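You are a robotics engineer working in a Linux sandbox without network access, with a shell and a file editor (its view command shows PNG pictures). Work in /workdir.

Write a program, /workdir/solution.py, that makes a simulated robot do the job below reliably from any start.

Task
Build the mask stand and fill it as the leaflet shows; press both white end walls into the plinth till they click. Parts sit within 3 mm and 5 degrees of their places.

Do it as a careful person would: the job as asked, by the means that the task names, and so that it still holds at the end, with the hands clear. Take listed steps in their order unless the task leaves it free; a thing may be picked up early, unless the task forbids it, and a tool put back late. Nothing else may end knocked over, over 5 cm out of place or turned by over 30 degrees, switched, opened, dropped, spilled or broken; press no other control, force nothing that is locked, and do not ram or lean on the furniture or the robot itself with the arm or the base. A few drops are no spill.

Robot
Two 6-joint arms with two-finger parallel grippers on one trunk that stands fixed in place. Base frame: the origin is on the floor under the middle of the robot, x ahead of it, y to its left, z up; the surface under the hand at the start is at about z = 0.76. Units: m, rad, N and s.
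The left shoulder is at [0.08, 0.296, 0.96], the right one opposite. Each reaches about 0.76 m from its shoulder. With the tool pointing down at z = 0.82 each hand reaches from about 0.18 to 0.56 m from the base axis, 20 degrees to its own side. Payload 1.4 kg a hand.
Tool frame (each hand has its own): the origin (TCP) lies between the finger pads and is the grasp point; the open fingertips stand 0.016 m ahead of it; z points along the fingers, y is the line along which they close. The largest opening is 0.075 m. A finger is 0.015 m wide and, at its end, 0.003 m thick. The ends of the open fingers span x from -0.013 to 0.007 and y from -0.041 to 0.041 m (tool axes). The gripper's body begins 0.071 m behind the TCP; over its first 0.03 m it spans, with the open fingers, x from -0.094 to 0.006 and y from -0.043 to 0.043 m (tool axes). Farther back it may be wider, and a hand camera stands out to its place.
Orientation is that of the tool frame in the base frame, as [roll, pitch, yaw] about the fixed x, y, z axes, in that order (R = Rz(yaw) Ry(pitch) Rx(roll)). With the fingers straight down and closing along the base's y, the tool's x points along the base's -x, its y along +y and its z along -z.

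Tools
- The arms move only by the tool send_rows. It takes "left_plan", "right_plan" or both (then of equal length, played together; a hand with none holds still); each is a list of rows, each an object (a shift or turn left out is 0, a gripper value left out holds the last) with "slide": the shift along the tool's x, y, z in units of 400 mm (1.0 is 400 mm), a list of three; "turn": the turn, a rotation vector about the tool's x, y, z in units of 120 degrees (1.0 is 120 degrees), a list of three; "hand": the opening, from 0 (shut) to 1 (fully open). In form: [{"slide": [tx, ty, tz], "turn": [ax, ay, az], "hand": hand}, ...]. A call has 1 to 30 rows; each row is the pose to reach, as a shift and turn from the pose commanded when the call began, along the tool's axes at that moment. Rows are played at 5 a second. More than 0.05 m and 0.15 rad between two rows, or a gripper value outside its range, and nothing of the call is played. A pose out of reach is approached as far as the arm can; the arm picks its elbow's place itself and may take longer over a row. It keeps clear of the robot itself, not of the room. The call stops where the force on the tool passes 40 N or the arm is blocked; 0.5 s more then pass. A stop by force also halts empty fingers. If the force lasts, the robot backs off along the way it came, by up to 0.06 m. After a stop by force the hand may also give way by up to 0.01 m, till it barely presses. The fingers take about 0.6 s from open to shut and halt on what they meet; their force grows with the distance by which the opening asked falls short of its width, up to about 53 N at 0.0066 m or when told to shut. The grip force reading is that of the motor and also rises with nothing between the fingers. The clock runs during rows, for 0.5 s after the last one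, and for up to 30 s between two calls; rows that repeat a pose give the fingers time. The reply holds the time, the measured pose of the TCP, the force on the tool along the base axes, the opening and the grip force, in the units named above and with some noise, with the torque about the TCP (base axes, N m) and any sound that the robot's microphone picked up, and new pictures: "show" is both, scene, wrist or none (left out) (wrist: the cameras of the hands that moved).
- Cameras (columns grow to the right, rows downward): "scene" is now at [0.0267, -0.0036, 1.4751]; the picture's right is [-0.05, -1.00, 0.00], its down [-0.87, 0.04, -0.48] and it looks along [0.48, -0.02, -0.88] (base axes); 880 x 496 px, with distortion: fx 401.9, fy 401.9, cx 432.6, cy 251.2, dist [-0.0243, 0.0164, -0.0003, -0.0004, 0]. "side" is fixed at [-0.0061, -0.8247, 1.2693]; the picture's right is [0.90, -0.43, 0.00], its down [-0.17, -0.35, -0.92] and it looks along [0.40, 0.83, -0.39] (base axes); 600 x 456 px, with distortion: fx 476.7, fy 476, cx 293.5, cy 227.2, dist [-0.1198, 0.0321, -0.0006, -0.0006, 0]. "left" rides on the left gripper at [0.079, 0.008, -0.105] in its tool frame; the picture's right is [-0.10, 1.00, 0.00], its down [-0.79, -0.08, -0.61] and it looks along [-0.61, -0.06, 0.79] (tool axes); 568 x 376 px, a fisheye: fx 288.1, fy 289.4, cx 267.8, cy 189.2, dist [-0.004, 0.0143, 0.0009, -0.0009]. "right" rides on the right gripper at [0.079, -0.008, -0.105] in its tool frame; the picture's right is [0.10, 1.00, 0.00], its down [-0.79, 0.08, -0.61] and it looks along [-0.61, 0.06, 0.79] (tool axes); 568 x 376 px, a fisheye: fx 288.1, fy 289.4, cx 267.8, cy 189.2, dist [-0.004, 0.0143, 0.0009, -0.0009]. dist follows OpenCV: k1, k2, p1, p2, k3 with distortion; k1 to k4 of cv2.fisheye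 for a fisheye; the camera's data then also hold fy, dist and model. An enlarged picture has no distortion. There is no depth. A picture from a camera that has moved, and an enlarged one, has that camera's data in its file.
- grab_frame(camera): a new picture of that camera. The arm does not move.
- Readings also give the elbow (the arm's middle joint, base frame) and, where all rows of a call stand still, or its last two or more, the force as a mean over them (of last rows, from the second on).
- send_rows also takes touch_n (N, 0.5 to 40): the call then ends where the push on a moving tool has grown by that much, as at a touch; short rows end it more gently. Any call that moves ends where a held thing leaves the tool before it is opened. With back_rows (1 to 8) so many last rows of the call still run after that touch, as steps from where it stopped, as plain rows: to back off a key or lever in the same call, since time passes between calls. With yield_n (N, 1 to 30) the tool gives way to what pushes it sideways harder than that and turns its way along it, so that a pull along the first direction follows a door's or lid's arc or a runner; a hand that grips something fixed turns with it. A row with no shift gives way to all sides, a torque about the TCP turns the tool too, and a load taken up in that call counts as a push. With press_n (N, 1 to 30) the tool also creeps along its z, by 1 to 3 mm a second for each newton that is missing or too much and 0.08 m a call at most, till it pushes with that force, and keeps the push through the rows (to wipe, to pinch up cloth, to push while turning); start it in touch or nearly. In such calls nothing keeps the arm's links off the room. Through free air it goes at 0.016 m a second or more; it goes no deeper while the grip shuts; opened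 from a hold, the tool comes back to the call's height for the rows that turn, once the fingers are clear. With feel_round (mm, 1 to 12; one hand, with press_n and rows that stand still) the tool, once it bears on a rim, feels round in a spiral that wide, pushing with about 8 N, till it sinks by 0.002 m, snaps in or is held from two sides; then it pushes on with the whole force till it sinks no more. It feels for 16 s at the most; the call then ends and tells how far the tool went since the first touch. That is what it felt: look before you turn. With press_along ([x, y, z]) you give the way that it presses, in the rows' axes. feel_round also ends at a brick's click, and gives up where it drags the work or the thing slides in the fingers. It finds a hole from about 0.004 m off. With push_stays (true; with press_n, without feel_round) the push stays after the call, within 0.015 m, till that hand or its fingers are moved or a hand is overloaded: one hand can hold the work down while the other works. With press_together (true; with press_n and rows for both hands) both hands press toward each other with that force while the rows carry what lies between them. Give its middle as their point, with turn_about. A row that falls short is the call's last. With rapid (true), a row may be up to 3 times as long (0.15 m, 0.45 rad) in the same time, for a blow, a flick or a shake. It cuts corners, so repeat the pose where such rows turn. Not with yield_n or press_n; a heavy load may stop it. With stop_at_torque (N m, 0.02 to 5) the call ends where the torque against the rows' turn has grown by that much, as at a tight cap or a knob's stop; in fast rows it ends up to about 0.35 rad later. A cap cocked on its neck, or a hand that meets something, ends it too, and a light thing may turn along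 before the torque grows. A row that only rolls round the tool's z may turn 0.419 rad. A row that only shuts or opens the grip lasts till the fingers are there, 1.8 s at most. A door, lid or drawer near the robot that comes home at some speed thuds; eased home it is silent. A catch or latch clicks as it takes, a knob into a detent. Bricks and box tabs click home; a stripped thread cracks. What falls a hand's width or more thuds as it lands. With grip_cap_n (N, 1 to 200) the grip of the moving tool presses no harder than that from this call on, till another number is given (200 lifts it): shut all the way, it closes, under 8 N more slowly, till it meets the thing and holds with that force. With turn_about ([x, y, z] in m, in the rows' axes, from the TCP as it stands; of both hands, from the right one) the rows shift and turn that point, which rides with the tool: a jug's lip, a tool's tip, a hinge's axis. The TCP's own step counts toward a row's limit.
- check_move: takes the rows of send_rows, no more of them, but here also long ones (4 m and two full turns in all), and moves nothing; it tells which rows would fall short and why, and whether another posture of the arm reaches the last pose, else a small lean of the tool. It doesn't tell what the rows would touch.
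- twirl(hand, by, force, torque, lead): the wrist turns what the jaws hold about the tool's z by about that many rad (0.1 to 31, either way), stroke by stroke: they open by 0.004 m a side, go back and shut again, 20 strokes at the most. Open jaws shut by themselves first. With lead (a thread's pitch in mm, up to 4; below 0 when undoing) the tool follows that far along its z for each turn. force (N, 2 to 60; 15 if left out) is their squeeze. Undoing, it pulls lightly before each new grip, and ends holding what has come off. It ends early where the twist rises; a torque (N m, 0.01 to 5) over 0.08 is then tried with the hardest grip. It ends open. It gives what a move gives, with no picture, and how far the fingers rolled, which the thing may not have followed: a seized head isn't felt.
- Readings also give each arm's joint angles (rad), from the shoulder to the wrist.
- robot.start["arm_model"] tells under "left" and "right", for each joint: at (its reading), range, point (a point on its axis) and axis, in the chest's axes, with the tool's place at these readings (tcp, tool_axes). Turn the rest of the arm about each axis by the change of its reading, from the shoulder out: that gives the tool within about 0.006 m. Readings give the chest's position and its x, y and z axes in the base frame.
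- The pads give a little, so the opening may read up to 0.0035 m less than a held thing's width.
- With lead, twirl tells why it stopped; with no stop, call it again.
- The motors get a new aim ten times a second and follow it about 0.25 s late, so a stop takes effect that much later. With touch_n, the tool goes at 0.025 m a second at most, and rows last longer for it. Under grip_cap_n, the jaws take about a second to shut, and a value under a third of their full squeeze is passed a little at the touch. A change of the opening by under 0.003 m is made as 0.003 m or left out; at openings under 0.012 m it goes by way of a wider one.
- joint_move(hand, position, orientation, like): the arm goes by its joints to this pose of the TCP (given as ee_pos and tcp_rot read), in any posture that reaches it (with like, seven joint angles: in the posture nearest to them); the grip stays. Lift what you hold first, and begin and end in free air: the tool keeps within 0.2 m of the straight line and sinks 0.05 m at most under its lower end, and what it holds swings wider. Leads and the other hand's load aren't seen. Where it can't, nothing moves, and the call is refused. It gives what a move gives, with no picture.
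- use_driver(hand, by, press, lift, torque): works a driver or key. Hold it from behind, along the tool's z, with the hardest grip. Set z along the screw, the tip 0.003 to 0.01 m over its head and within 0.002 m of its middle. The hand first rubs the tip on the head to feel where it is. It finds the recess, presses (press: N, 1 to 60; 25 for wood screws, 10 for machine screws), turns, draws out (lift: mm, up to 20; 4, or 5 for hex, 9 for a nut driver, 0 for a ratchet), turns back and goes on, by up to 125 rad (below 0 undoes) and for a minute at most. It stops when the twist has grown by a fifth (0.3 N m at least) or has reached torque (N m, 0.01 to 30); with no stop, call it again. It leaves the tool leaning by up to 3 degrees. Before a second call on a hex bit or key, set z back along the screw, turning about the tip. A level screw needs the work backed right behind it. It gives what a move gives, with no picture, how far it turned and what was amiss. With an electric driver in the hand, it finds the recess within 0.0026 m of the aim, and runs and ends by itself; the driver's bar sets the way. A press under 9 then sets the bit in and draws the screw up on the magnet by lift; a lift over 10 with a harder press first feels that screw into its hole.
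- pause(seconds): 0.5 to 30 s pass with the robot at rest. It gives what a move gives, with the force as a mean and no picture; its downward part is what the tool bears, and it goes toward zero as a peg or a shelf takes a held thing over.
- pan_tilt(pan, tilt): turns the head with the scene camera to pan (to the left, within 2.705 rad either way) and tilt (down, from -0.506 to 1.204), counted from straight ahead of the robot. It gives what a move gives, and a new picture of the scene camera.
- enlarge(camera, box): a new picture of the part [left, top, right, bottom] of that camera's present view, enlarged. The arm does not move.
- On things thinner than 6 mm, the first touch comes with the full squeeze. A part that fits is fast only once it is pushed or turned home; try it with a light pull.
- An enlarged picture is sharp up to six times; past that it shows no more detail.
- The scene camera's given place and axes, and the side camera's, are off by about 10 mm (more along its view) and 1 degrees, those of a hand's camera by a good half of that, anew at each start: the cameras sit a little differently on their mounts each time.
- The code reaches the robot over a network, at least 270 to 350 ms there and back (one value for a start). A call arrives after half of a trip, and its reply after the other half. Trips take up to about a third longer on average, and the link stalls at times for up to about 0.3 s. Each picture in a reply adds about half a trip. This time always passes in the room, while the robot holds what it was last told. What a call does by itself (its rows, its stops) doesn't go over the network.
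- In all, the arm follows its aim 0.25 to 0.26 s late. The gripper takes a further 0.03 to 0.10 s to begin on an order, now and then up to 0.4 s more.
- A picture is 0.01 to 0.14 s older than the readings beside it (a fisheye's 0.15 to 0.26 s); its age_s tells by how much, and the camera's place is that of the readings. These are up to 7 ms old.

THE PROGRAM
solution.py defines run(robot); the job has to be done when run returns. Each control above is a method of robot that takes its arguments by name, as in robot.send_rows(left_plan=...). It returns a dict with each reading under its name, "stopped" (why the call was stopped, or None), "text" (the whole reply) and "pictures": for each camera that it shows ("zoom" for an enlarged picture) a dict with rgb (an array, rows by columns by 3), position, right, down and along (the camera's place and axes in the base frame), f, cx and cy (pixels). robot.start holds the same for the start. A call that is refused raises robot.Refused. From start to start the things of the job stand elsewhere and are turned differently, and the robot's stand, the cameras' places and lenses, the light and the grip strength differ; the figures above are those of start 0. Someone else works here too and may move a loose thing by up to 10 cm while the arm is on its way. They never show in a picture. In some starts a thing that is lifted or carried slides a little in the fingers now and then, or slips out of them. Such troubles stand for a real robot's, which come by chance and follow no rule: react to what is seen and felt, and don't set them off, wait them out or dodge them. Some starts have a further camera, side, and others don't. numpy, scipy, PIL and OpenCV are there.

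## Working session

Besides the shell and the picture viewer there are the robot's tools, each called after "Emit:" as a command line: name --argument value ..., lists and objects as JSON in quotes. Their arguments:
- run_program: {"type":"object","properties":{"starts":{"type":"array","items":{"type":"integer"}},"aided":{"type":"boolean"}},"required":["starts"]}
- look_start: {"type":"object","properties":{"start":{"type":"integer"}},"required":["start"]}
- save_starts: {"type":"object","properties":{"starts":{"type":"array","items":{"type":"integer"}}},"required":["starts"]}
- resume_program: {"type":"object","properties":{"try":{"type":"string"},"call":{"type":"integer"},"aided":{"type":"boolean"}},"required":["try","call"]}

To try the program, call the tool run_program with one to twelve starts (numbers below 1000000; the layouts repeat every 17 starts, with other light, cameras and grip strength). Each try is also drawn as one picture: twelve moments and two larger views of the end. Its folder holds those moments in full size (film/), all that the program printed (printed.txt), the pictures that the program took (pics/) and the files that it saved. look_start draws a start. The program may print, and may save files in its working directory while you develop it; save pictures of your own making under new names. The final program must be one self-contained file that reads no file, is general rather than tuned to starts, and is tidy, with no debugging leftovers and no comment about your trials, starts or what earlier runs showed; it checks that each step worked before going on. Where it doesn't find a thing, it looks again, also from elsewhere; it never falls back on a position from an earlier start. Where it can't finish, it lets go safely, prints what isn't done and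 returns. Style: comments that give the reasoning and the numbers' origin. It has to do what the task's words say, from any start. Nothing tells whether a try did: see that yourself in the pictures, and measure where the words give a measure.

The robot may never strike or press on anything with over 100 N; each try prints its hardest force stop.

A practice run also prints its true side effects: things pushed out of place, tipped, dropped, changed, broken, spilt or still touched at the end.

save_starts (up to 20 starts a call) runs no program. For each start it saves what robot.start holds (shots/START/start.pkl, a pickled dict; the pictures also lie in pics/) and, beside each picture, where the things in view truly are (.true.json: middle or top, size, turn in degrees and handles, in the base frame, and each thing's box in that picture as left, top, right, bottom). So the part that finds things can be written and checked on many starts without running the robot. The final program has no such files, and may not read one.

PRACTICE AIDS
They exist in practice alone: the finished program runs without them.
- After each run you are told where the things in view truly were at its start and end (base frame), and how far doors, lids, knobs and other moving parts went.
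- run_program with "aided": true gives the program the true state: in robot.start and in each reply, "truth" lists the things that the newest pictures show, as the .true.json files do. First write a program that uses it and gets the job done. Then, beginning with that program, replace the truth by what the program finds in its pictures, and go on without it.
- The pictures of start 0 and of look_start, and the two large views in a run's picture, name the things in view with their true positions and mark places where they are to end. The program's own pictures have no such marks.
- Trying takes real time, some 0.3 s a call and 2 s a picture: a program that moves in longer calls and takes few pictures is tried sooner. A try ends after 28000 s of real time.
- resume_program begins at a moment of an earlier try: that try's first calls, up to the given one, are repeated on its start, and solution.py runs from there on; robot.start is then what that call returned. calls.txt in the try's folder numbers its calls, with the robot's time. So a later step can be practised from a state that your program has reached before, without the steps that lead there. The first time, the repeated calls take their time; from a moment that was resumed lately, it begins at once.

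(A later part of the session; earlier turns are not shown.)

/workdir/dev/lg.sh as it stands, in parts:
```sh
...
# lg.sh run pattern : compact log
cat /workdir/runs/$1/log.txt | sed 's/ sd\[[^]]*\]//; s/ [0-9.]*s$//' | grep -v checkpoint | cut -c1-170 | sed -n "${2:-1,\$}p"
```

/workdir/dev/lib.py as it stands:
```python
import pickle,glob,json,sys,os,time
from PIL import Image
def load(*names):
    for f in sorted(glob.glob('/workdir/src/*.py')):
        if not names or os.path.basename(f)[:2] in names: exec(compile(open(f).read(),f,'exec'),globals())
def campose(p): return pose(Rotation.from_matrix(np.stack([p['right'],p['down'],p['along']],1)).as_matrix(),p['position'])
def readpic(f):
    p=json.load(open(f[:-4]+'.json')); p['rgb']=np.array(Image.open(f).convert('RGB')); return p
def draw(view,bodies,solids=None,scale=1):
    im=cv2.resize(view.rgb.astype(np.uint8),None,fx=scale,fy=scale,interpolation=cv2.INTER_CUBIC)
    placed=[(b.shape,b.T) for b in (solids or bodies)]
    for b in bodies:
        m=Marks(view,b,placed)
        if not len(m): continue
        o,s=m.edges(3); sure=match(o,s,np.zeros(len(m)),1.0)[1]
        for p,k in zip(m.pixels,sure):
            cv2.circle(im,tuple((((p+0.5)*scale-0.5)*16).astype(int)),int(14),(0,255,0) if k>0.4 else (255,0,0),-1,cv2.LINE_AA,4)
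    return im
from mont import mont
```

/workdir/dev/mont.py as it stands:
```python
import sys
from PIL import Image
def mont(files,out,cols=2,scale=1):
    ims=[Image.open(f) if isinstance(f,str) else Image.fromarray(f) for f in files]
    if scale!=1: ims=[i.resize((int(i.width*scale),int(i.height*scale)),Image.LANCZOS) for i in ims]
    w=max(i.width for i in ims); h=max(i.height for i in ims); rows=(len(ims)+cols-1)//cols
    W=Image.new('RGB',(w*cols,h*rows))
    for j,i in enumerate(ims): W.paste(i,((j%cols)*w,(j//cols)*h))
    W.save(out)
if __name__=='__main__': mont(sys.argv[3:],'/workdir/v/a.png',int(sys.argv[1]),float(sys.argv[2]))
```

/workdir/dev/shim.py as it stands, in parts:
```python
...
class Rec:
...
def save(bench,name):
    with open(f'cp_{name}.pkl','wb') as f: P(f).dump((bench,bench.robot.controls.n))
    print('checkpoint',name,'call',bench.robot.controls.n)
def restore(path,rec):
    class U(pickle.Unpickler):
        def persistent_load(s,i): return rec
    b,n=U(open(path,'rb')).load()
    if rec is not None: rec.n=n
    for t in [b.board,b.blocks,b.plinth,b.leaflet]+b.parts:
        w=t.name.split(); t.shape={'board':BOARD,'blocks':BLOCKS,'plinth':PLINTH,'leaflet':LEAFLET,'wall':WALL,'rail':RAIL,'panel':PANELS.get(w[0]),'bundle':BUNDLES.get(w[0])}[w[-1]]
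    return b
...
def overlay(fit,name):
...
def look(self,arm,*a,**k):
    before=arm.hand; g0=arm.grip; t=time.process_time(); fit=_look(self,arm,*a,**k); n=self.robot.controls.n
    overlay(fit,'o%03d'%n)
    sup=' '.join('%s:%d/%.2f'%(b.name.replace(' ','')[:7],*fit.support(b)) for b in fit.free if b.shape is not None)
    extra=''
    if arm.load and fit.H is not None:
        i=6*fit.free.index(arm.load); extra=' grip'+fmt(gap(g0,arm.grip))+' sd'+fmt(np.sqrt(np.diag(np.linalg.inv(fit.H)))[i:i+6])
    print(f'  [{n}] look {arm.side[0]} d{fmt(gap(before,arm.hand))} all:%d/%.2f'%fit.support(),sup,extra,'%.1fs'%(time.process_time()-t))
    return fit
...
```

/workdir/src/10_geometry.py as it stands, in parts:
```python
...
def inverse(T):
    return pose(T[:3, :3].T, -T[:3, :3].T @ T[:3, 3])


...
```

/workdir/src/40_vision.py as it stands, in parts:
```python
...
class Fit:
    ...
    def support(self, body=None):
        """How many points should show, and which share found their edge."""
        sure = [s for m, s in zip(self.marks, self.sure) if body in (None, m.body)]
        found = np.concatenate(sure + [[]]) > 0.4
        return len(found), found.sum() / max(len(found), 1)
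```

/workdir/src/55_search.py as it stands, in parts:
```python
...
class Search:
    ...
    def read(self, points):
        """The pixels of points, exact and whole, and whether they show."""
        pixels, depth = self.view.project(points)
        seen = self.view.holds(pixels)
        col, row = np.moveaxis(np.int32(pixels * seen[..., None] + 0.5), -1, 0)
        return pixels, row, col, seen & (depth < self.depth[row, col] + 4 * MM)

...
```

```bash
cd /workdir/runs; for s in 83 117 100; do echo "--- $s"; grep -v "^cand\|checkpoint\|^[0-9]* r " 043_start$s/log.txt | sed 's/sag \[[^]]*\]//; s/move \[[^]]*\]//' | awk '/^lying/{c=1} c' | head -${N:-34} | cut -c1-170; done
```

```text
--- 83
lying [  2.5  125.19  -8.28   5.28 -24.77 -10.69] [0.96 0.01 0.28]
stroker left 8.2 [ 0.77  0.03 -0.64] [ 0.04 -1.   -0.  ]
18 l f q [0.25 1.17 0.79 0.28 1.81 1.74]  err [-3 -6  5 -8 -3 -2]  [1.0 1.2 3.5 | -0.1 -0.5 -0.0] 
  [20] look l d[3.9 -6.0 -6.9 | 0.9 5.8 1.1] all:494/0.93 yellowb:322/0.93  0.4s
lying [  3.69 124.93  -9.97   5.09 -25.06 -10.59] [0.96 0.01 0.29]
21 l f q [ 0.24  1.2   0.96 -0.02  1.79  1.71]  err [ 2 -6 -7  2  1  1]  [1.6 -2.0 6.8 | -0.2 -0.6 -0.1] 
start [ 1.74 -2.07  6.62]
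22 l f q [ 0.24  1.2   0.97 -0.03  1.79  1.71]  err [ 2  1 -1 -5  1  0]  [0.4 -1.5 0.8 | -0.1 -0.3 -0.1] 
start [ 0.41 -1.53  0.71]
24 l c q [ 0.27  0.84  1.61 -0.1   1.82  1.72]  err [-5 17 -2 11 -4  2]  [-2.5 3.2 -11.1 | 0.2 1.5 0.2] 
end [-30.21   9.66 -60.04]
25 l c q [ 0.27  0.83  1.58 -0.06  1.82  1.72]  err [-1 13 -5  9  0  0]  [-1.3 1.0 -7.3 | 0.3 0.9 0.1] 
26 l c q [ 0.29  0.72  1.68 -0.04  1.83  1.73]  err [-1 19 -5  9  3  0]  [-1.5 1.7 -10.1 | 0.5 1.2 0.2] 
== t=112 ['left wall']
28 l f q [-0.75 -0.05  1.68  1.21  1.53 -0.16]  err [ 1  4  6 -3 -2  0]  [0.3 -0.3 -2.5 | -0.3 0.2 -0.1] 
lying [ -0.94 124.83  -9.96   0.6  -25.14 -12.05] [1.   0.01 0.01]
stroker left 17.0 [ 0.71  0.03 -0.71] [ 0.04 -1.   -0.  ]
32 l f q [0.23 1.19 0.89 0.16 1.78 1.73]  err [-2 -7  8 -1  2 -1]  [-0.3 1.8 1.4 | 0.1 -0.0 0.2] 
  [34] look l d[-3.4 2.6 0.7 | 0.6 -4.7 0.6] all:486/0.91 yellowb:310/0.90  0.4s
lying [ -0.17 -25.26 -11.09   0.02 124.74 -10.89] [ 1.   -0.    0.01]
  [35] stopped in row 15 (left hand): the force on the tool passed its limit at 40 N (the readings are from after the stop); the commanded pose is now the measured one
35 l f q [0.22 1.57 0.32 0.35 1.74 1.8 ]  err [   2    9   78 -162   -5   62]  [11.7 -4.1 -7.9 | -3.9 -4.1 2.0] 
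trouble the left arm was stopped: stopped in row 15 (left hand): the force on the tool passed its limit at 40 N (the readings are from after the stop); the commanded pose
43 l f q [-0.97 -0.22  2.09  0.85  1.21 -0.26]  err [-238 -170  427 -364 -333 -123]  [-19.4 3.2 -59.0 | -4.5 -16.4 0.3] 
44 l f q [-0.96 -0.22  2.09  0.87  1.22 -0.25]  err [-225 -168  418 -351 -325 -115]  [-18.0 0.6 -58.0 | -4.9 -15.9 0.2] 
# lies yellow bundle
46 l f q [-0.95 -0.21  2.08  0.87  1.23 -0.24]  err [-216 -159  411 -348 -312 -104]  [-16.9 0.9 -58.5 | -4.9 -15.3 0.5] 
47 l f q [-0.93 -0.21  2.07  0.88  1.24 -0.24]  err [-204 -154  404 -341 -301  -96]  [-15.6 -0.5 -58.3 | -5.0 -14.7 0.5] 
plan blue bundle 8.5
# blue bundle [0.65 0.39 0.77] left [  0. -30.  70.] lean -24
50 l f q [-0.22  0.65  1.32  0.44  1.41  1.49]  err [   2 -218  335 -345  -88   86]  [2.6 -15.5 46.8 | -4.0 -13.7 0.9] 
  [52] look l d[-1.1 1.6 -0.1 | 0.4 -1.4 0.5] all:608/0.97 bluebun:309/0.97  0.3s
53 l f q [-0.2   0.86  1.14  0.39  1.42  1.49]  err [  15 -171  217 -308  -73   89]  [25.8 -16.6 65.7 | -3.2 -15.5 0.8] 
  [54] look l d[0.1 -0.9 1.9 | -0.5 -0.2 -0.2] all:171/0.96 bluebun:127/0.95  0.2s
--- 117
lying [  4.19 125.56  -9.24   7.02 -24.4  -11.73] [0.97 0.01 0.24]
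stroker left 18.6 [ 0.82  0.06 -0.57] [ 0.07 -1.   -0.  ]
18 l f q [ 0.27  1.1   1.11 -0.01  1.87  1.75]  err [ 0  5  5 -7  4  0]  [-0.7 0.7 -4.4 | 0.2 0.2 0.2] 
  [20] look l d[8.6 -7.4 -7.8 | -0.6 8.9 0.5] all:348/0.89 yellowb:267/0.85  0.4s
lying [  5.48 124.98 -10.09   6.52 -25.01 -10.52] [0.97 0.01 0.25]
21 l f q [ 0.25  1.2   1.05 -0.27  1.86  1.69]  err [ -2 -13  -7 -24 -10   2]  [5.2 -1.8 17.7 | -0.9 -2.4 -0.4] 
start [ 5.97 -1.93 17.32]
22 l f q [ 0.25  1.21  1.05 -0.26  1.87  1.69]  err [  0  -9  -7 -10  -1   2]  [3.5 -1.0 11.6 | -0.5 -1.4 -0.0] 
start [ 3.99 -1.06 11.35]
23 l f q [ 0.25  1.22  1.06 -0.26  1.87  1.69]  err [  0   2  -6 -10  -2   0]  [2.1 -0.7 3.9 | -0.2 -0.8 -0.1] 
start [ 2.33 -0.72  3.77]
25 l c q [ 0.3   0.83  1.75 -0.33  1.91  1.7 ]  err [-5 18 15 14  2  3]  [-7.8 6.1 -18.7 | 0.7 2.5 0.5] 
end [-34.36  12.47 -70.15]
26 l c q [ 0.3   0.83  1.74 -0.28  1.91  1.7 ]  err [-1 17  5 18  1  1]  [-6.4 2.6 -15.1 | 0.7 2.2 0.1] 
27 l c q [ 0.32  0.7   1.85 -0.26  1.93  1.71]  err [ 0 14 10 20  5 -4]  [-7.4 3.3 -15.3 | 1.1 2.3 0.1] 
== t=120 ['left wall']
29 l f q [-0.8  -0.15  1.77  1.26  1.52 -0.23]  err [ 3  7  8 25  4 -5]  [-4.9 -5.0 -4.3 | -1.4 1.8 -0.4] 
lying [ -0.58 125.95 -10.09   0.2  -24.04 -11.53] [1.   0.01 0.  ]
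stroker left 17.8 [ 0.71  0.05 -0.71] [ 0.07 -1.   -0.  ]
33 l f q [0.25 1.17 0.95 0.1  1.84 1.75]  err [-1  4  3 10  5  2]  [-2.1 1.8 -6.1 | 0.3 0.9 0.3] 
  [35] look l d[-2.4 3.2 0.9 | 2.1 -6.0 1.1] all:382/0.95 yellowb:331/0.94  0.6s
lying [  0.21 -24.13 -10.75   0.23 125.87 -10.38] [ 1. -0. -0.]
  [36] stopped in row 17 (left hand): the force on the tool passed its limit at 40 N (the readings are from after the stop); the commanded pose is now the measured one
36 l f q [0.23 1.44 0.44 0.27 1.77 1.79]  err [   2 -116  190 -229    2   28]  [19.3 -5.7 43.8 | -3.2 -8.7 0.9] 
trouble the left arm was stopped: stopped in row 17 (left hand): the force on the tool passed its limit at 40 N (the readings are from after the stop); the commanded pose
43 l f q [-0.78 -0.14  1.75  1.24  1.52 -0.19]  err [-3  0  6  7  0  0]  [-2.6 -1.4 -1.7 | -0.5 0.5 0.1] 
# lies yellow bundle
plan blue bundle 8.5
# blue bundle [0.67 0.4  0.77] left [  0. -30.  70.] lean -24
47 l f q [-0.22  0.83  1.06  0.72  1.51  1.4 ]  err [ 0  7  2 -1 -1 -4]  [-0.9 -0.1 -4.5 | -0.0 0.5 -0.2] 
  [49] look l d[-2.0 -0.2 0.8 | 1.2 -2.7 0.4] all:510/0.97 bluebun:396/0.97  0.4s
50 l f q [-0.22  1.03  0.92  0.71  1.5   1.4 ]  err [-1  6 -8 13  1 -2]  [-1.4 0.5 -1.8 | -0.0 0.6 -0.0] 
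  [51] look l d[0.3 0.2 0.6 | -0.2 0.0 0.1] all:230/0.93 bluebun:192/0.92  0.2s
52 l c q [-0.22  1.03  0.92  0.7   1.5   1.4 ]  err [ 0 -2  2 -6  1  1]  [0.8 0.5 0.8 | 0.1 -0.3 0.1] 
--- 100
lying [  3.48 124.88  -9.97   4.48 -25.12 -11.19] [0.94 0.   0.35]
stroker left 5.4 [ 0.5 -0.7 -0.5] [ 0.56  0.71 -0.43]
18 l f q [ 0.09  1.19  0.8   0.27  0.82 -1.6 ]  err [ 1 -8 -1  4  2  0]  [0.4 -0.1 4.7 | 0.1 -0.3 0.1] 
  [20] look l d[1.2 -0.1 -4.7 | -1.7 2.8 -2.3] all:575/0.91 yellowb:406/0.97  0.4s
lying [  4.   -24.62 -10.86   4.35 125.38 -10.97] [ 0.93 -0.    0.36]
21 l f q [ 0.14  1.29  0.76  0.13  0.91 -1.55]  err [  0  -5  16 -15  -4   3]  [-0.9 -0.9 -0.3 | -0.3 -0.1 -0.2] 
start [-0.84 -0.92 -0.37]
23 l c q [ 0.16  0.87  1.41 -0.11  0.93 -1.55]  err [ -2 -22 -37 -89 -12 -27]  [25.2 -5.0 45.6 | -1.0 -9.3 -1.2] 
end [ 2.12 -0.64 -2.71]
sized 296 0.94
truth 20 [0.681, 0.131, 0.812] mine 19.0 [694.46 143.54 811.39]
short 18.0 [ 11.87 -23.82  -3.81  15.61 126.13  -5.2 ] [-7.14 -2.05 85.81]
26 l c q [ 0.17  0.78  1.57 -0.18  0.92 -1.54]  err [ -3 -28 -25 -99 -18 -26]  [24.2 -5.1 46.1 | -1.4 -9.6 -1.4] 
sized 284 0.95
truth 4 [0.669, 0.131, 0.813] mine 2.3 [682.13 143.71 813.19]
short 1.3 [ 12.81 -23.81   0.06  16.11 126.15  -0.9 ] [-6.34 -2.3  87.35]
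29 l c q [ 0.17  0.78  1.56 -0.16  0.92 -1.54]  err [-1 13 -2 -6 -3 -1]  [0.2 -0.1 -5.8 | 0.0 0.3 -0.1] 
30 l c q [ 0.16  0.71  1.52 -0.04  0.93 -1.55]  err [-1  9  0  3  2 -3]  [-0.4 1.2 -6.3 | 0.3 0.6 0.1] 
== t=119 ['left wall']
32 l f q [-0.69 -0.14  1.75  1.23  1.55 -0.11]  err [ 2  5 -3  3  0 -1]  [0.4 -0.2 -0.3 | -0.2 0.2 -0.2] 
plan yellow bundle 8.3
# yellow bundle [0.68 0.14 0.77] left [ 0. 30. 63.] lean -24
37 l f q [ 0.21  0.91  0.93  0.76  1.32 -1.42]  err [ 0  0  4 -3  0  0]  [-0.3 0.3 -1.3 | 0.0 0.1 0.0] 
  [39] look l d[1.8 1.0 -0.8 | -0.4 0.1 -0.2] all:525/0.90 yellowb:344/0.92  0.4s
40 l f q [ 0.25  1.08  0.83  0.68  1.35 -1.38]  err [ 0 -3  4  3 -1 -2]  [-1.0 0.3 0.0 | 0.1 0.2 -0.1] 
  [41] look l d[-0.1 0.3 0.6 | 1.0 0.4 0.3] all:126/0.96 yellowb:98/0.95  0.2s
42 l c q [ 0.24  1.08  0.87  0.64  1.33 -1.38]  err [ -2   6  18 -14  -4  -1]  [-1.9 0.8 -8.5 | -0.0 0.6 -0.1] 
44 l c q [ 0.25  1.06  0.91  0.62  1.34 -1.38]  err [  1   8   9 -12   3  -3]  [-0.7 -0.1 -6.9 | 0.3 0.2 -0.1] 
46 l c q [ 0.25  1.03  0.95  0.6   1.33 -1.37]  err [-1 10  5 -9  0  4]  [-0.5 0.6 -6.7 | -0.0 0.4 0.2] 
48 l c q [ 0.25  1.01  0.98  0.59  1.33 -1.38]  err [-1 15 -9  1 -1  0]  [0.6 0.6 -5.7 | 0.1 0.4 0.0] 
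50 l c q [ 0.25  0.99  1.01  0.58  1.33 -1.38]  err [ -3  23 -25  14  -2  -2]  [1.2 1.0 -5.8 | 0.1 0.6 0.0] 
52 l c q [ 0.25  0.96  1.08  0.54  1.34 -1.37]  err [-1 12  0 -3  1  3]  [-0.6 0.9 -6.8 | 0.1 0.5 0.2] 
54 l c q [ 0.25  0.95  1.11  0.53  1.34 -1.37]  err [ -3  20 -13   8   0  -3]  [0.2 1.6 -7.5 | 0.3 0.7 -0.0] 
58 l f q [ 0.25  0.92  1.07  0.61  1.34 -1.37]  err [-2 11  7  7  1 -1]  [-3.7 2.7 -9.9 | 0.4 1.4 0.1] foot [669.1 145.7 796.1 | 0.0 0.0 0.0]
```

```bash
cd /workdir/dev; python3 - <<'E'
s=open('shim.py').read()
s=s.replace("""    if rec is not None: rec.n=n
""","""    rec.n=n
""").replace("""def restore(path,rec):
""","""def restore(path,rec=None):
    if rec is None:
        class R: start=pickle.load(open('/workdir/shots/0/start.pkl','rb')); Refused=Exception
        rec=Rec(R())
""")
s=s.replace("""    overlay(fit,'o%03d'%n)
""","""    overlay(fit,'o%03d'%n)
    with open('looks.txt','a') as t: print(n,arm.side[0],'%d %.2f'%fit.support(),int(bool(arm.load)),*('%.5f'%x for x in np.r_[arm.q,(arm.camera.T@inverse(arm.mount))[:3].ravel()]),file=t)
""")
open('shim.py','w').write(s)
E
ls ../runs/043_start83/cp* ; sed -n 34,46p ../runs/043_start83/calls.txt; python3 mont.py 2 0.8 ../runs/043_start83/o020.jpg ../runs/043_start117/o020.jpg ../runs/043_start83/o034.jpg ../runs/043_start100/o020.jpg
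```

```text
../runs/043_start83/cp_026.pkl
34 137.4 s enlarge
35 142.4 s send_rows
36 144.3 s pause
37 145.4 s joint_move
38 146.8 s send_rows
39 148.6 s pause
40 150.5 s send_rows
41 157.4 s send_rows
42 164.3 s send_rows
43 170.5 s send_rows
44 175.7 s send_rows
45 176.0 s enlarge
46 181.6 s send_rows
```

View /workdir/v/a.png

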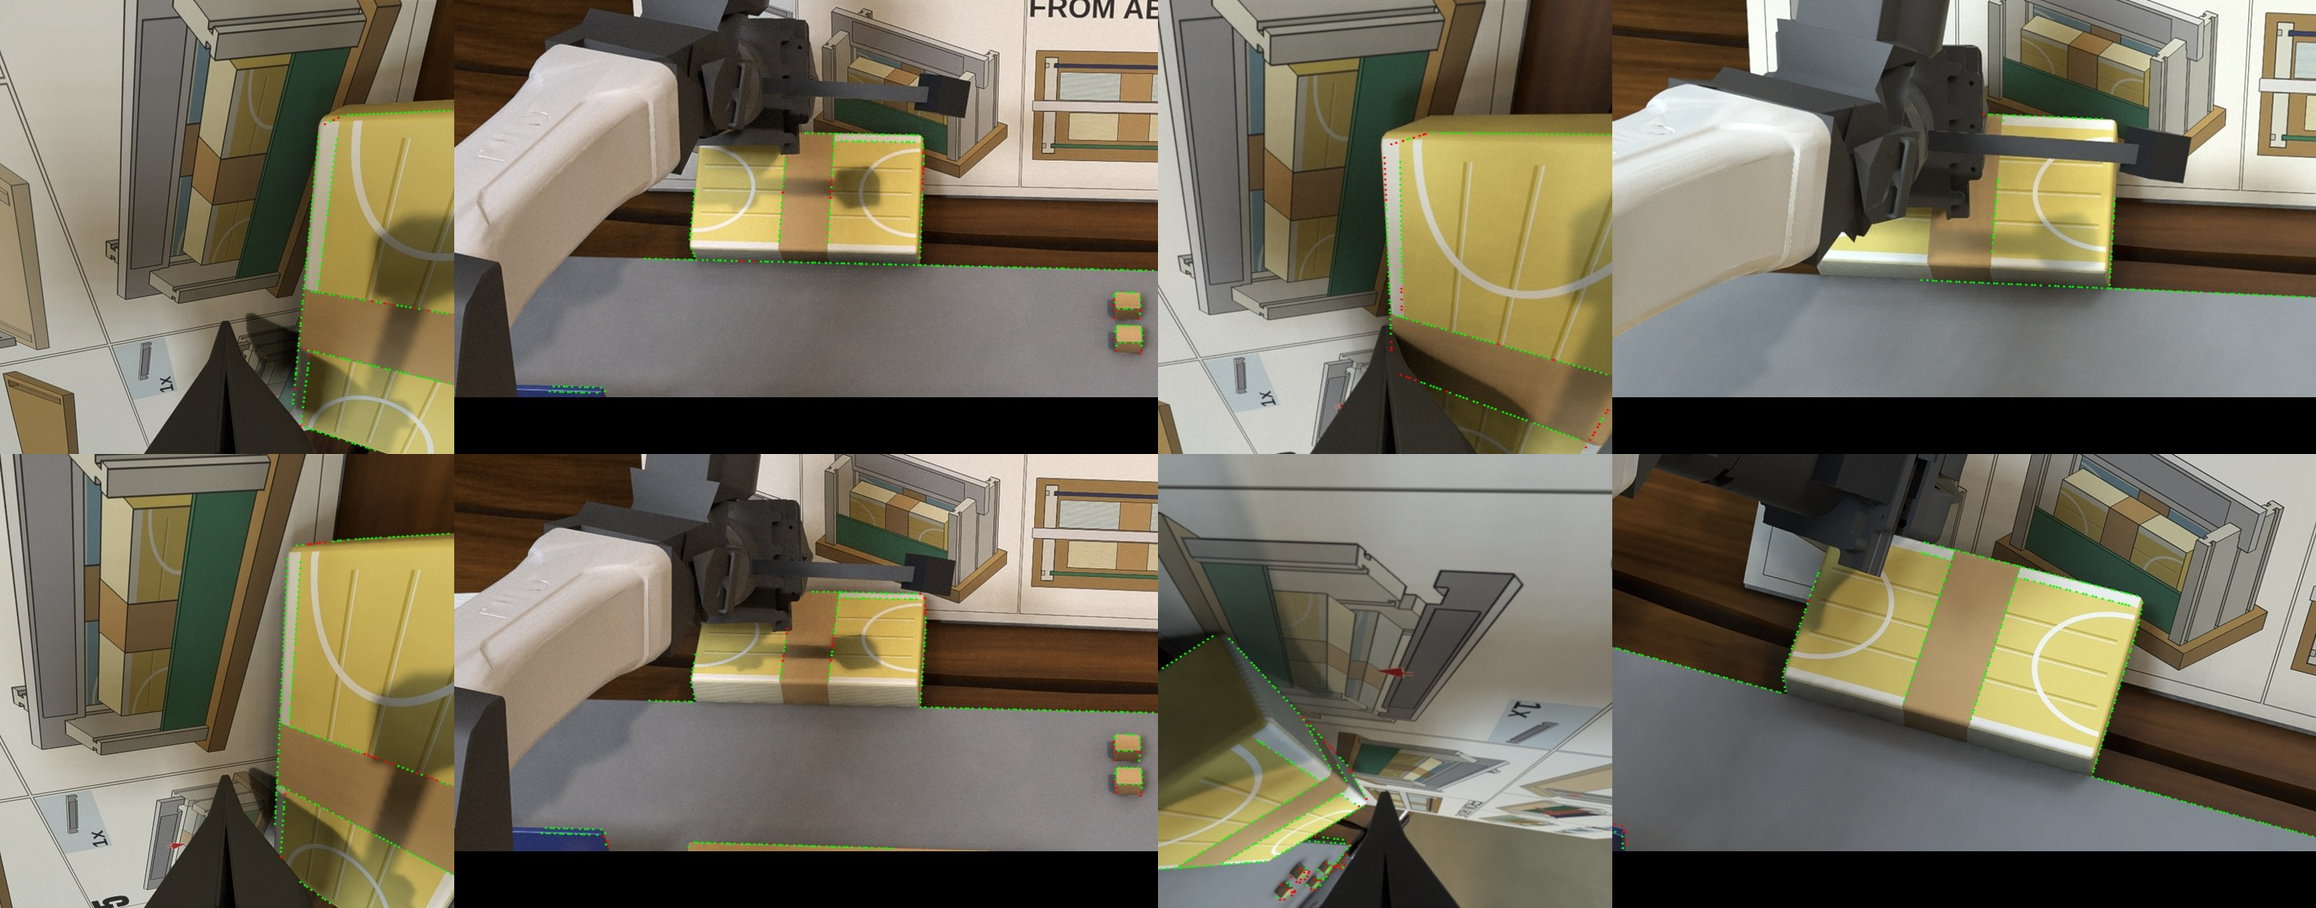

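```bash
cd /workdir/dev; ls ../runs/043_start117/pics | head -30 | tr '\n' ' '; python3 - <<'E'
from PIL import Image
import glob
fs=sorted(glob.glob('/workdir/runs/043_start117/pics/*zoom.png'))
for f in fs[:9]: print(f[-14:],Image.open(f).size)
E
sed -n 1,145p ../src/30_shapes.py
```

```text
000_left.json 000_left.png 000_right.json 000_right.png 000_scene.json 000_scene.png 000_side.json 000_side.png 007_zoom.json 007_zoom.png 008_zoom.json 008_zoom.png 012_zoom.json 012_zoom.png 013_zoom.json 013_zoom.png 019_zoom.json 019_zoom.png 020_zoom.json 020_zoom.png 027_zoom.json 027_zoom.png 028_zoom.json 028_zoom.png 044_zoom.json 044_zoom.png 045_zoom.json 045_zoom.png 049_zoom.json 049_zoom.png s/007_zoom.png (880, 497)
s/008_zoom.png (880, 497)
s/012_zoom.png (568, 568)
s/013_zoom.png (568, 568)
s/019_zoom.png (568, 568)
s/020_zoom.png (568, 568)
s/027_zoom.png (568, 568)
s/028_zoom.png (880, 497)
s/044_zoom.png (880, 497)


# ----------------------------------------------------------------- shapes

def crossed_boxes(boxes, points, eye):
    """The slab test: at which share of the way from each point to the eye
    does the line last leave a box? 0 where it crosses none."""
    with np.errstate(divide="ignore", invalid="ignore"):
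        t = (boxes[:, :, None] - points[:, None]) / (eye - points)[:, None]
    enter, leave = t.min(1).max(2), t.max(1).min(2)
    return np.where((enter < leave) & (enter < 1), leave, 0).max(0, initial=0)


class Shape:
    """A solid made of boxes less box-shaped cuts, with points on its edges.

    Boxes are (x0, x1, y0, y1, z0, z1) in millimetres. Edges are rounded with
    the radius given, which moves their place in a picture a little. Prints
    are straight borders of colour: two ends and the normal of their face.
    """

    SPACING = 1.5 * MM

    def __init__(self, solids, cuts=(), radius=0.5, prints=()):
        self.radius = radius * MM
        every = np.array(list(solids) + list(cuts), float).reshape(-1, 3, 2)
        grid = [np.unique(every[:, a]) for a in range(3)]
        full = np.zeros([len(g) - 1 for g in grid], bool)
        for k, box in enumerate(every):
            cells = [slice(*np.searchsorted(g, b)) for g, b in zip(grid, box)]
            full[tuple(cells)] = k < len(solids)
        grid = [g * MM for g in grid]
        self.low = np.array([g[0] for g in grid])
        self.high = np.array([g[-1] for g in grid])
        self.size = self.high - self.low
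        self.middle = (self.high + self.low) / 2
        self.bounds = np.array([self.low, self.high])
        self.boxes = self._merge(full, grid)
        self.hull = self.boxes if len(solids) > 1 else self.bounds  # cuts filled in
        rows = self._sample_edges(full, grid)
        for first, last, normal in np.array(prints, float):
            count = int(np.linalg.norm(last - first) * MM / self.SPACING)
            rows += [np.r_[p * MM, unit(last - first), normal, normal, False]
                     for p in np.linspace(first, last, count)]
        self.points, self.along, self.face_a, self.face_b, convex = np.split(
            np.array(rows), [3, 6, 9, 12], 1)
        self.convex = convex[:, 0] > 0
        # An evenly spread number for each point, to thin the points out by.
        self.rank = (np.arange(len(rows)) * 0.618034) % 1

    @staticmethod
    def _merge(full, grid):
        """Cover the filled cells with few boxes, for ray tests."""
        boxes, todo = [], full.copy()
        while todo.any():
            low = np.argwhere(todo)[0]
            high = low + 1
            for a in np.argsort(full.shape):
                while high[a] < full.shape[a]:
                    more = high + np.eye(3, dtype=int)[a]
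                    if not full[tuple(map(slice, low, more))].all():
                        break
                    high = more
            todo[tuple(map(slice, low, high))] = False
            boxes.append([[g[i] for g, i in zip(grid, end)]
                          for end in (low, high)])
        return np.array(boxes)

    def _sample_edges(self, full, grid):
        """An edge runs where one or three of four cells round it are full."""
        rows = []
        for a in range(3):
            b, c = (a + 1) % 3, (a + 2) % 3
            cells = np.pad(full.transpose(a, b, c), 1).astype(int)
            for j, k in np.ndindex(len(grid[b]), len(grid[c])):
                round_it = cells[:, j:j + 2, k:k + 2].reshape(-1, 4)
                kind = round_it @ [1, 2, 4, 8]
                ends = np.flatnonzero(np.diff(kind))
                for i, stop in zip(ends, ends[1:]):
                    four = round_it[i + 1]
                    if four.sum() not in (1, 3):
                        continue
                    convex = four.sum() == 1
                    odd = np.argmax(four == convex)
                    sign = -1 if convex else 1
                    sides = (sign * (2 * (odd // 2) - 1) * np.eye(3)[b],
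                             sign * (2 * (odd % 2) - 1) * np.eye(3)[c])
                    first = grid[a][i] + self.radius + 0.5 * MM
                    last = grid[a][stop] - self.radius - 0.5 * MM
                    count = max(1, int((last - first) / self.SPACING))
                    for t in (np.arange(count) + 0.5) / count:
                        p = np.zeros(3)
                        p[[a, b, c]] = (first + t * (last - first),
                                        grid[b][j], grid[c][k])
                        rows.append(np.r_[p, np.eye(3)[a], *sides, convex])
        return rows

    def outline(self, eye):
        """Where the rounded edges appear from an eye in the shape's frame,
        which of them face it, and which of those bound the silhouette."""
        ray = unit(eye - self.points)
        a = np.sum(ray * self.face_a, 1)
        b = np.sum(ray * self.face_b, 1)
        out = unit(self.face_a + self.face_b)
        # A face seen almost edge-on is too thin to show both of its edges.
        rim = self.convex & (np.minimum(a, b) < 0.02)
        facing = np.where(self.convex, np.maximum(a, b) > 0.02,
                          np.minimum(a, b) > 0.1)
        if self.radius >= 2 * MM:  # so round an edge is sharp only in outline
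            facing &= rim | ~self.convex
        across = unit(np.cross(ray, self.along))
        across *= np.sign(np.sum(across * out, 1))[:, None]
        bulge = np.where(rim[:, None], across, out) - self.face_a - self.face_b
        points = self.points + self.radius * self.convex[:, None] * bulge
        return points, out, facing, rim

    def hides(self, points, eye):
        """Whether the solid lies between an eye and each of the points."""
        return crossed_boxes(self.boxes, points[None], eye[None, None]) > 0

    def distance(self, points):
        """Distance of points from the solid; below 0 inside one of its boxes."""
        d = np.maximum(self.boxes[:, 0, None] - points,
                       points - self.boxes[:, 1, None])
        outside = np.linalg.norm(np.maximum(d, 0), axis=2)
        return (outside + np.minimum(d.max(2), 0)).min(0)


class Wire(Shape):
    """Lines (in millimetres) that show from wherever the camera is."""

    def __init__(self, lines):
        rows = [np.r_[p, unit(b - a)] for points in np.array(lines) * MM
                for a, b in zip(points, points[1:])
                for p in np.linspace(a, b, 12)[1:-1]]
        self.points, self.along = np.split(np.array(rows), 2, 1)
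        self.rank = np.zeros(len(rows))

    def outline(self, eye):
        every = np.ones(len(self.points), bool)
        return self.points, 0 * self.points, every, every


def block(thick, long, z0, z1, x=0.0, y=0.0):
    return (x - thick / 2, x + thick / 2, y - long / 2, y + long / 2, z0, z1)
```

```bash
cd /workdir/dev; python3 - <<'E'
from PIL import Image
a=Image.open('/workdir/runs/043_start117/pics/028_zoom.png').crop((250,120,700,400)).resize((900,560),Image.LANCZOS)
b=Image.open('/workdir/runs/043_start100/pics/028_zoom.png').crop((180,90,720,426)).resize((900,560),Image.LANCZOS)
m=Image.new('RGB',(1800,560)); m.paste(a,(0,0)); m.paste(b,(900,0)); m.save('/workdir/v/a.png')
E
sed -n 1,237p ../src/55_search.py | grep -n "def \|class " 
```

```text
17:class Search:
24:    def __init__(self, view, thing, known, board):
36:    def rays(self, pixels):
40:    def depth_of(self, sets):
48:    def hue_fit(self, tint, slack=0.08):
55:    def weigh_colours(self, solids):
75:    def weigh_edges(self, known):
102:    def sample_shape(self):
117:    def poses(self, guesses):
131:    def edge_points(self, R, middles):
135:    def read(self, points):
142:    def score(self, R, middles, blur):
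176:    def scores(self, guesses, blur):
180:    def first_guesses(self, rolls, near, rng, count=100000):
199:    def candidates(self, rolls, near, rng):
229:    def judge(self, T):
234:def alike(A, B):
```

View /workdir/v/a.png

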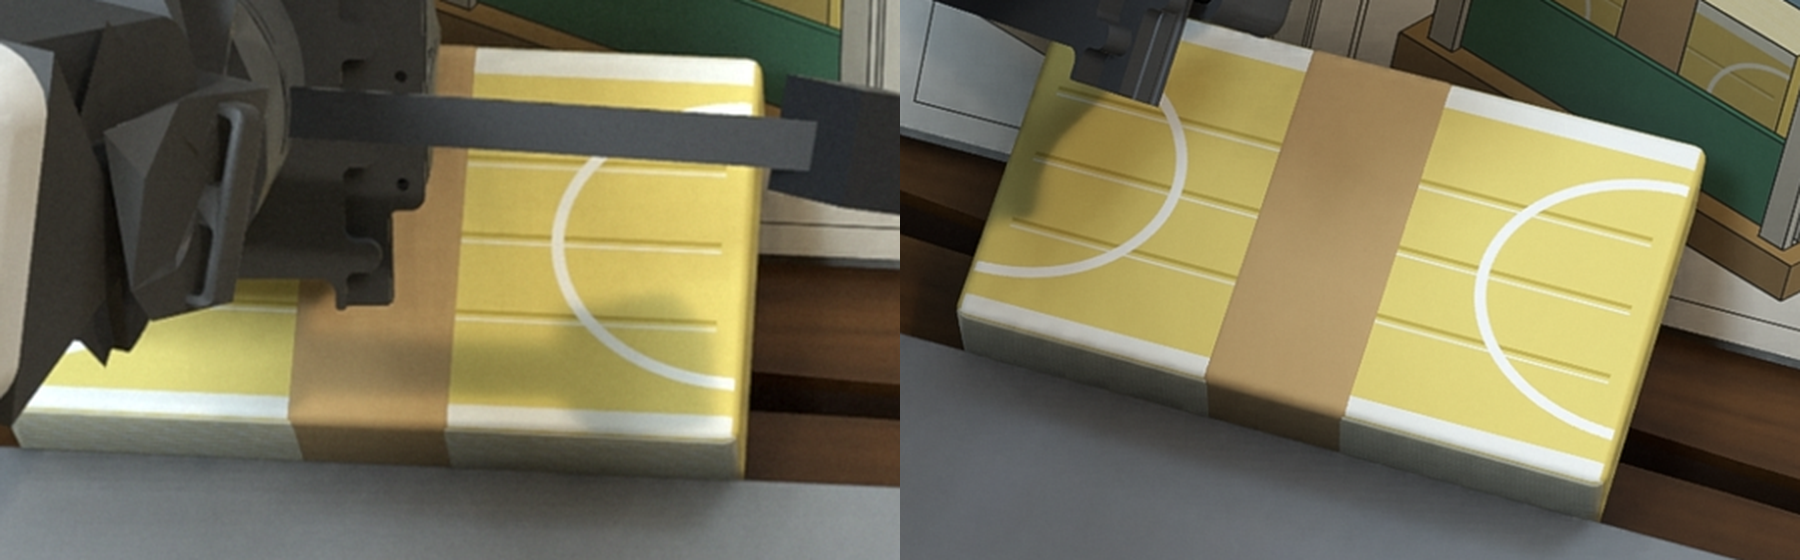

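```bash
cd /workdir/dev; ls ../runs/043_start96/o*.jpg ../runs/043_start117/o*.jpg | tr '\n' ' '; python3 mont.py 3 1.0 ../runs/043_start96/o020.jpg ../runs/043_start117/o049.jpg
```

```text
../runs/043_start117/o009.jpg ../runs/043_start117/o014.jpg ../runs/043_start117/o020.jpg ../runs/043_start117/o035.jpg ../runs/043_start117/o049.jpg ../runs/043_start117/o051.jpg ../runs/043_start117/o070.jpg ../runs/043_start96/o008.jpg ../runs/043_start96/o014.jpg ../runs/043_start96/o020.jpg ../runs/043_start96/o022.jpg ../runs/043_start96/o036.jpg 
```

View /workdir/v/a.png

```text
read_image /workdir/v/a.png failed: ret.returncode=1, ret.stderr=b'convert: the picture is 4344x568 pixels; each side may be at most 4096\n'
```

```bash
cd /workdir/dev; python3 mont.py 1 0.8 ../runs/043_start96/o020.jpg ../runs/043_start117/o049.jpg
```

```text
(no output)
```

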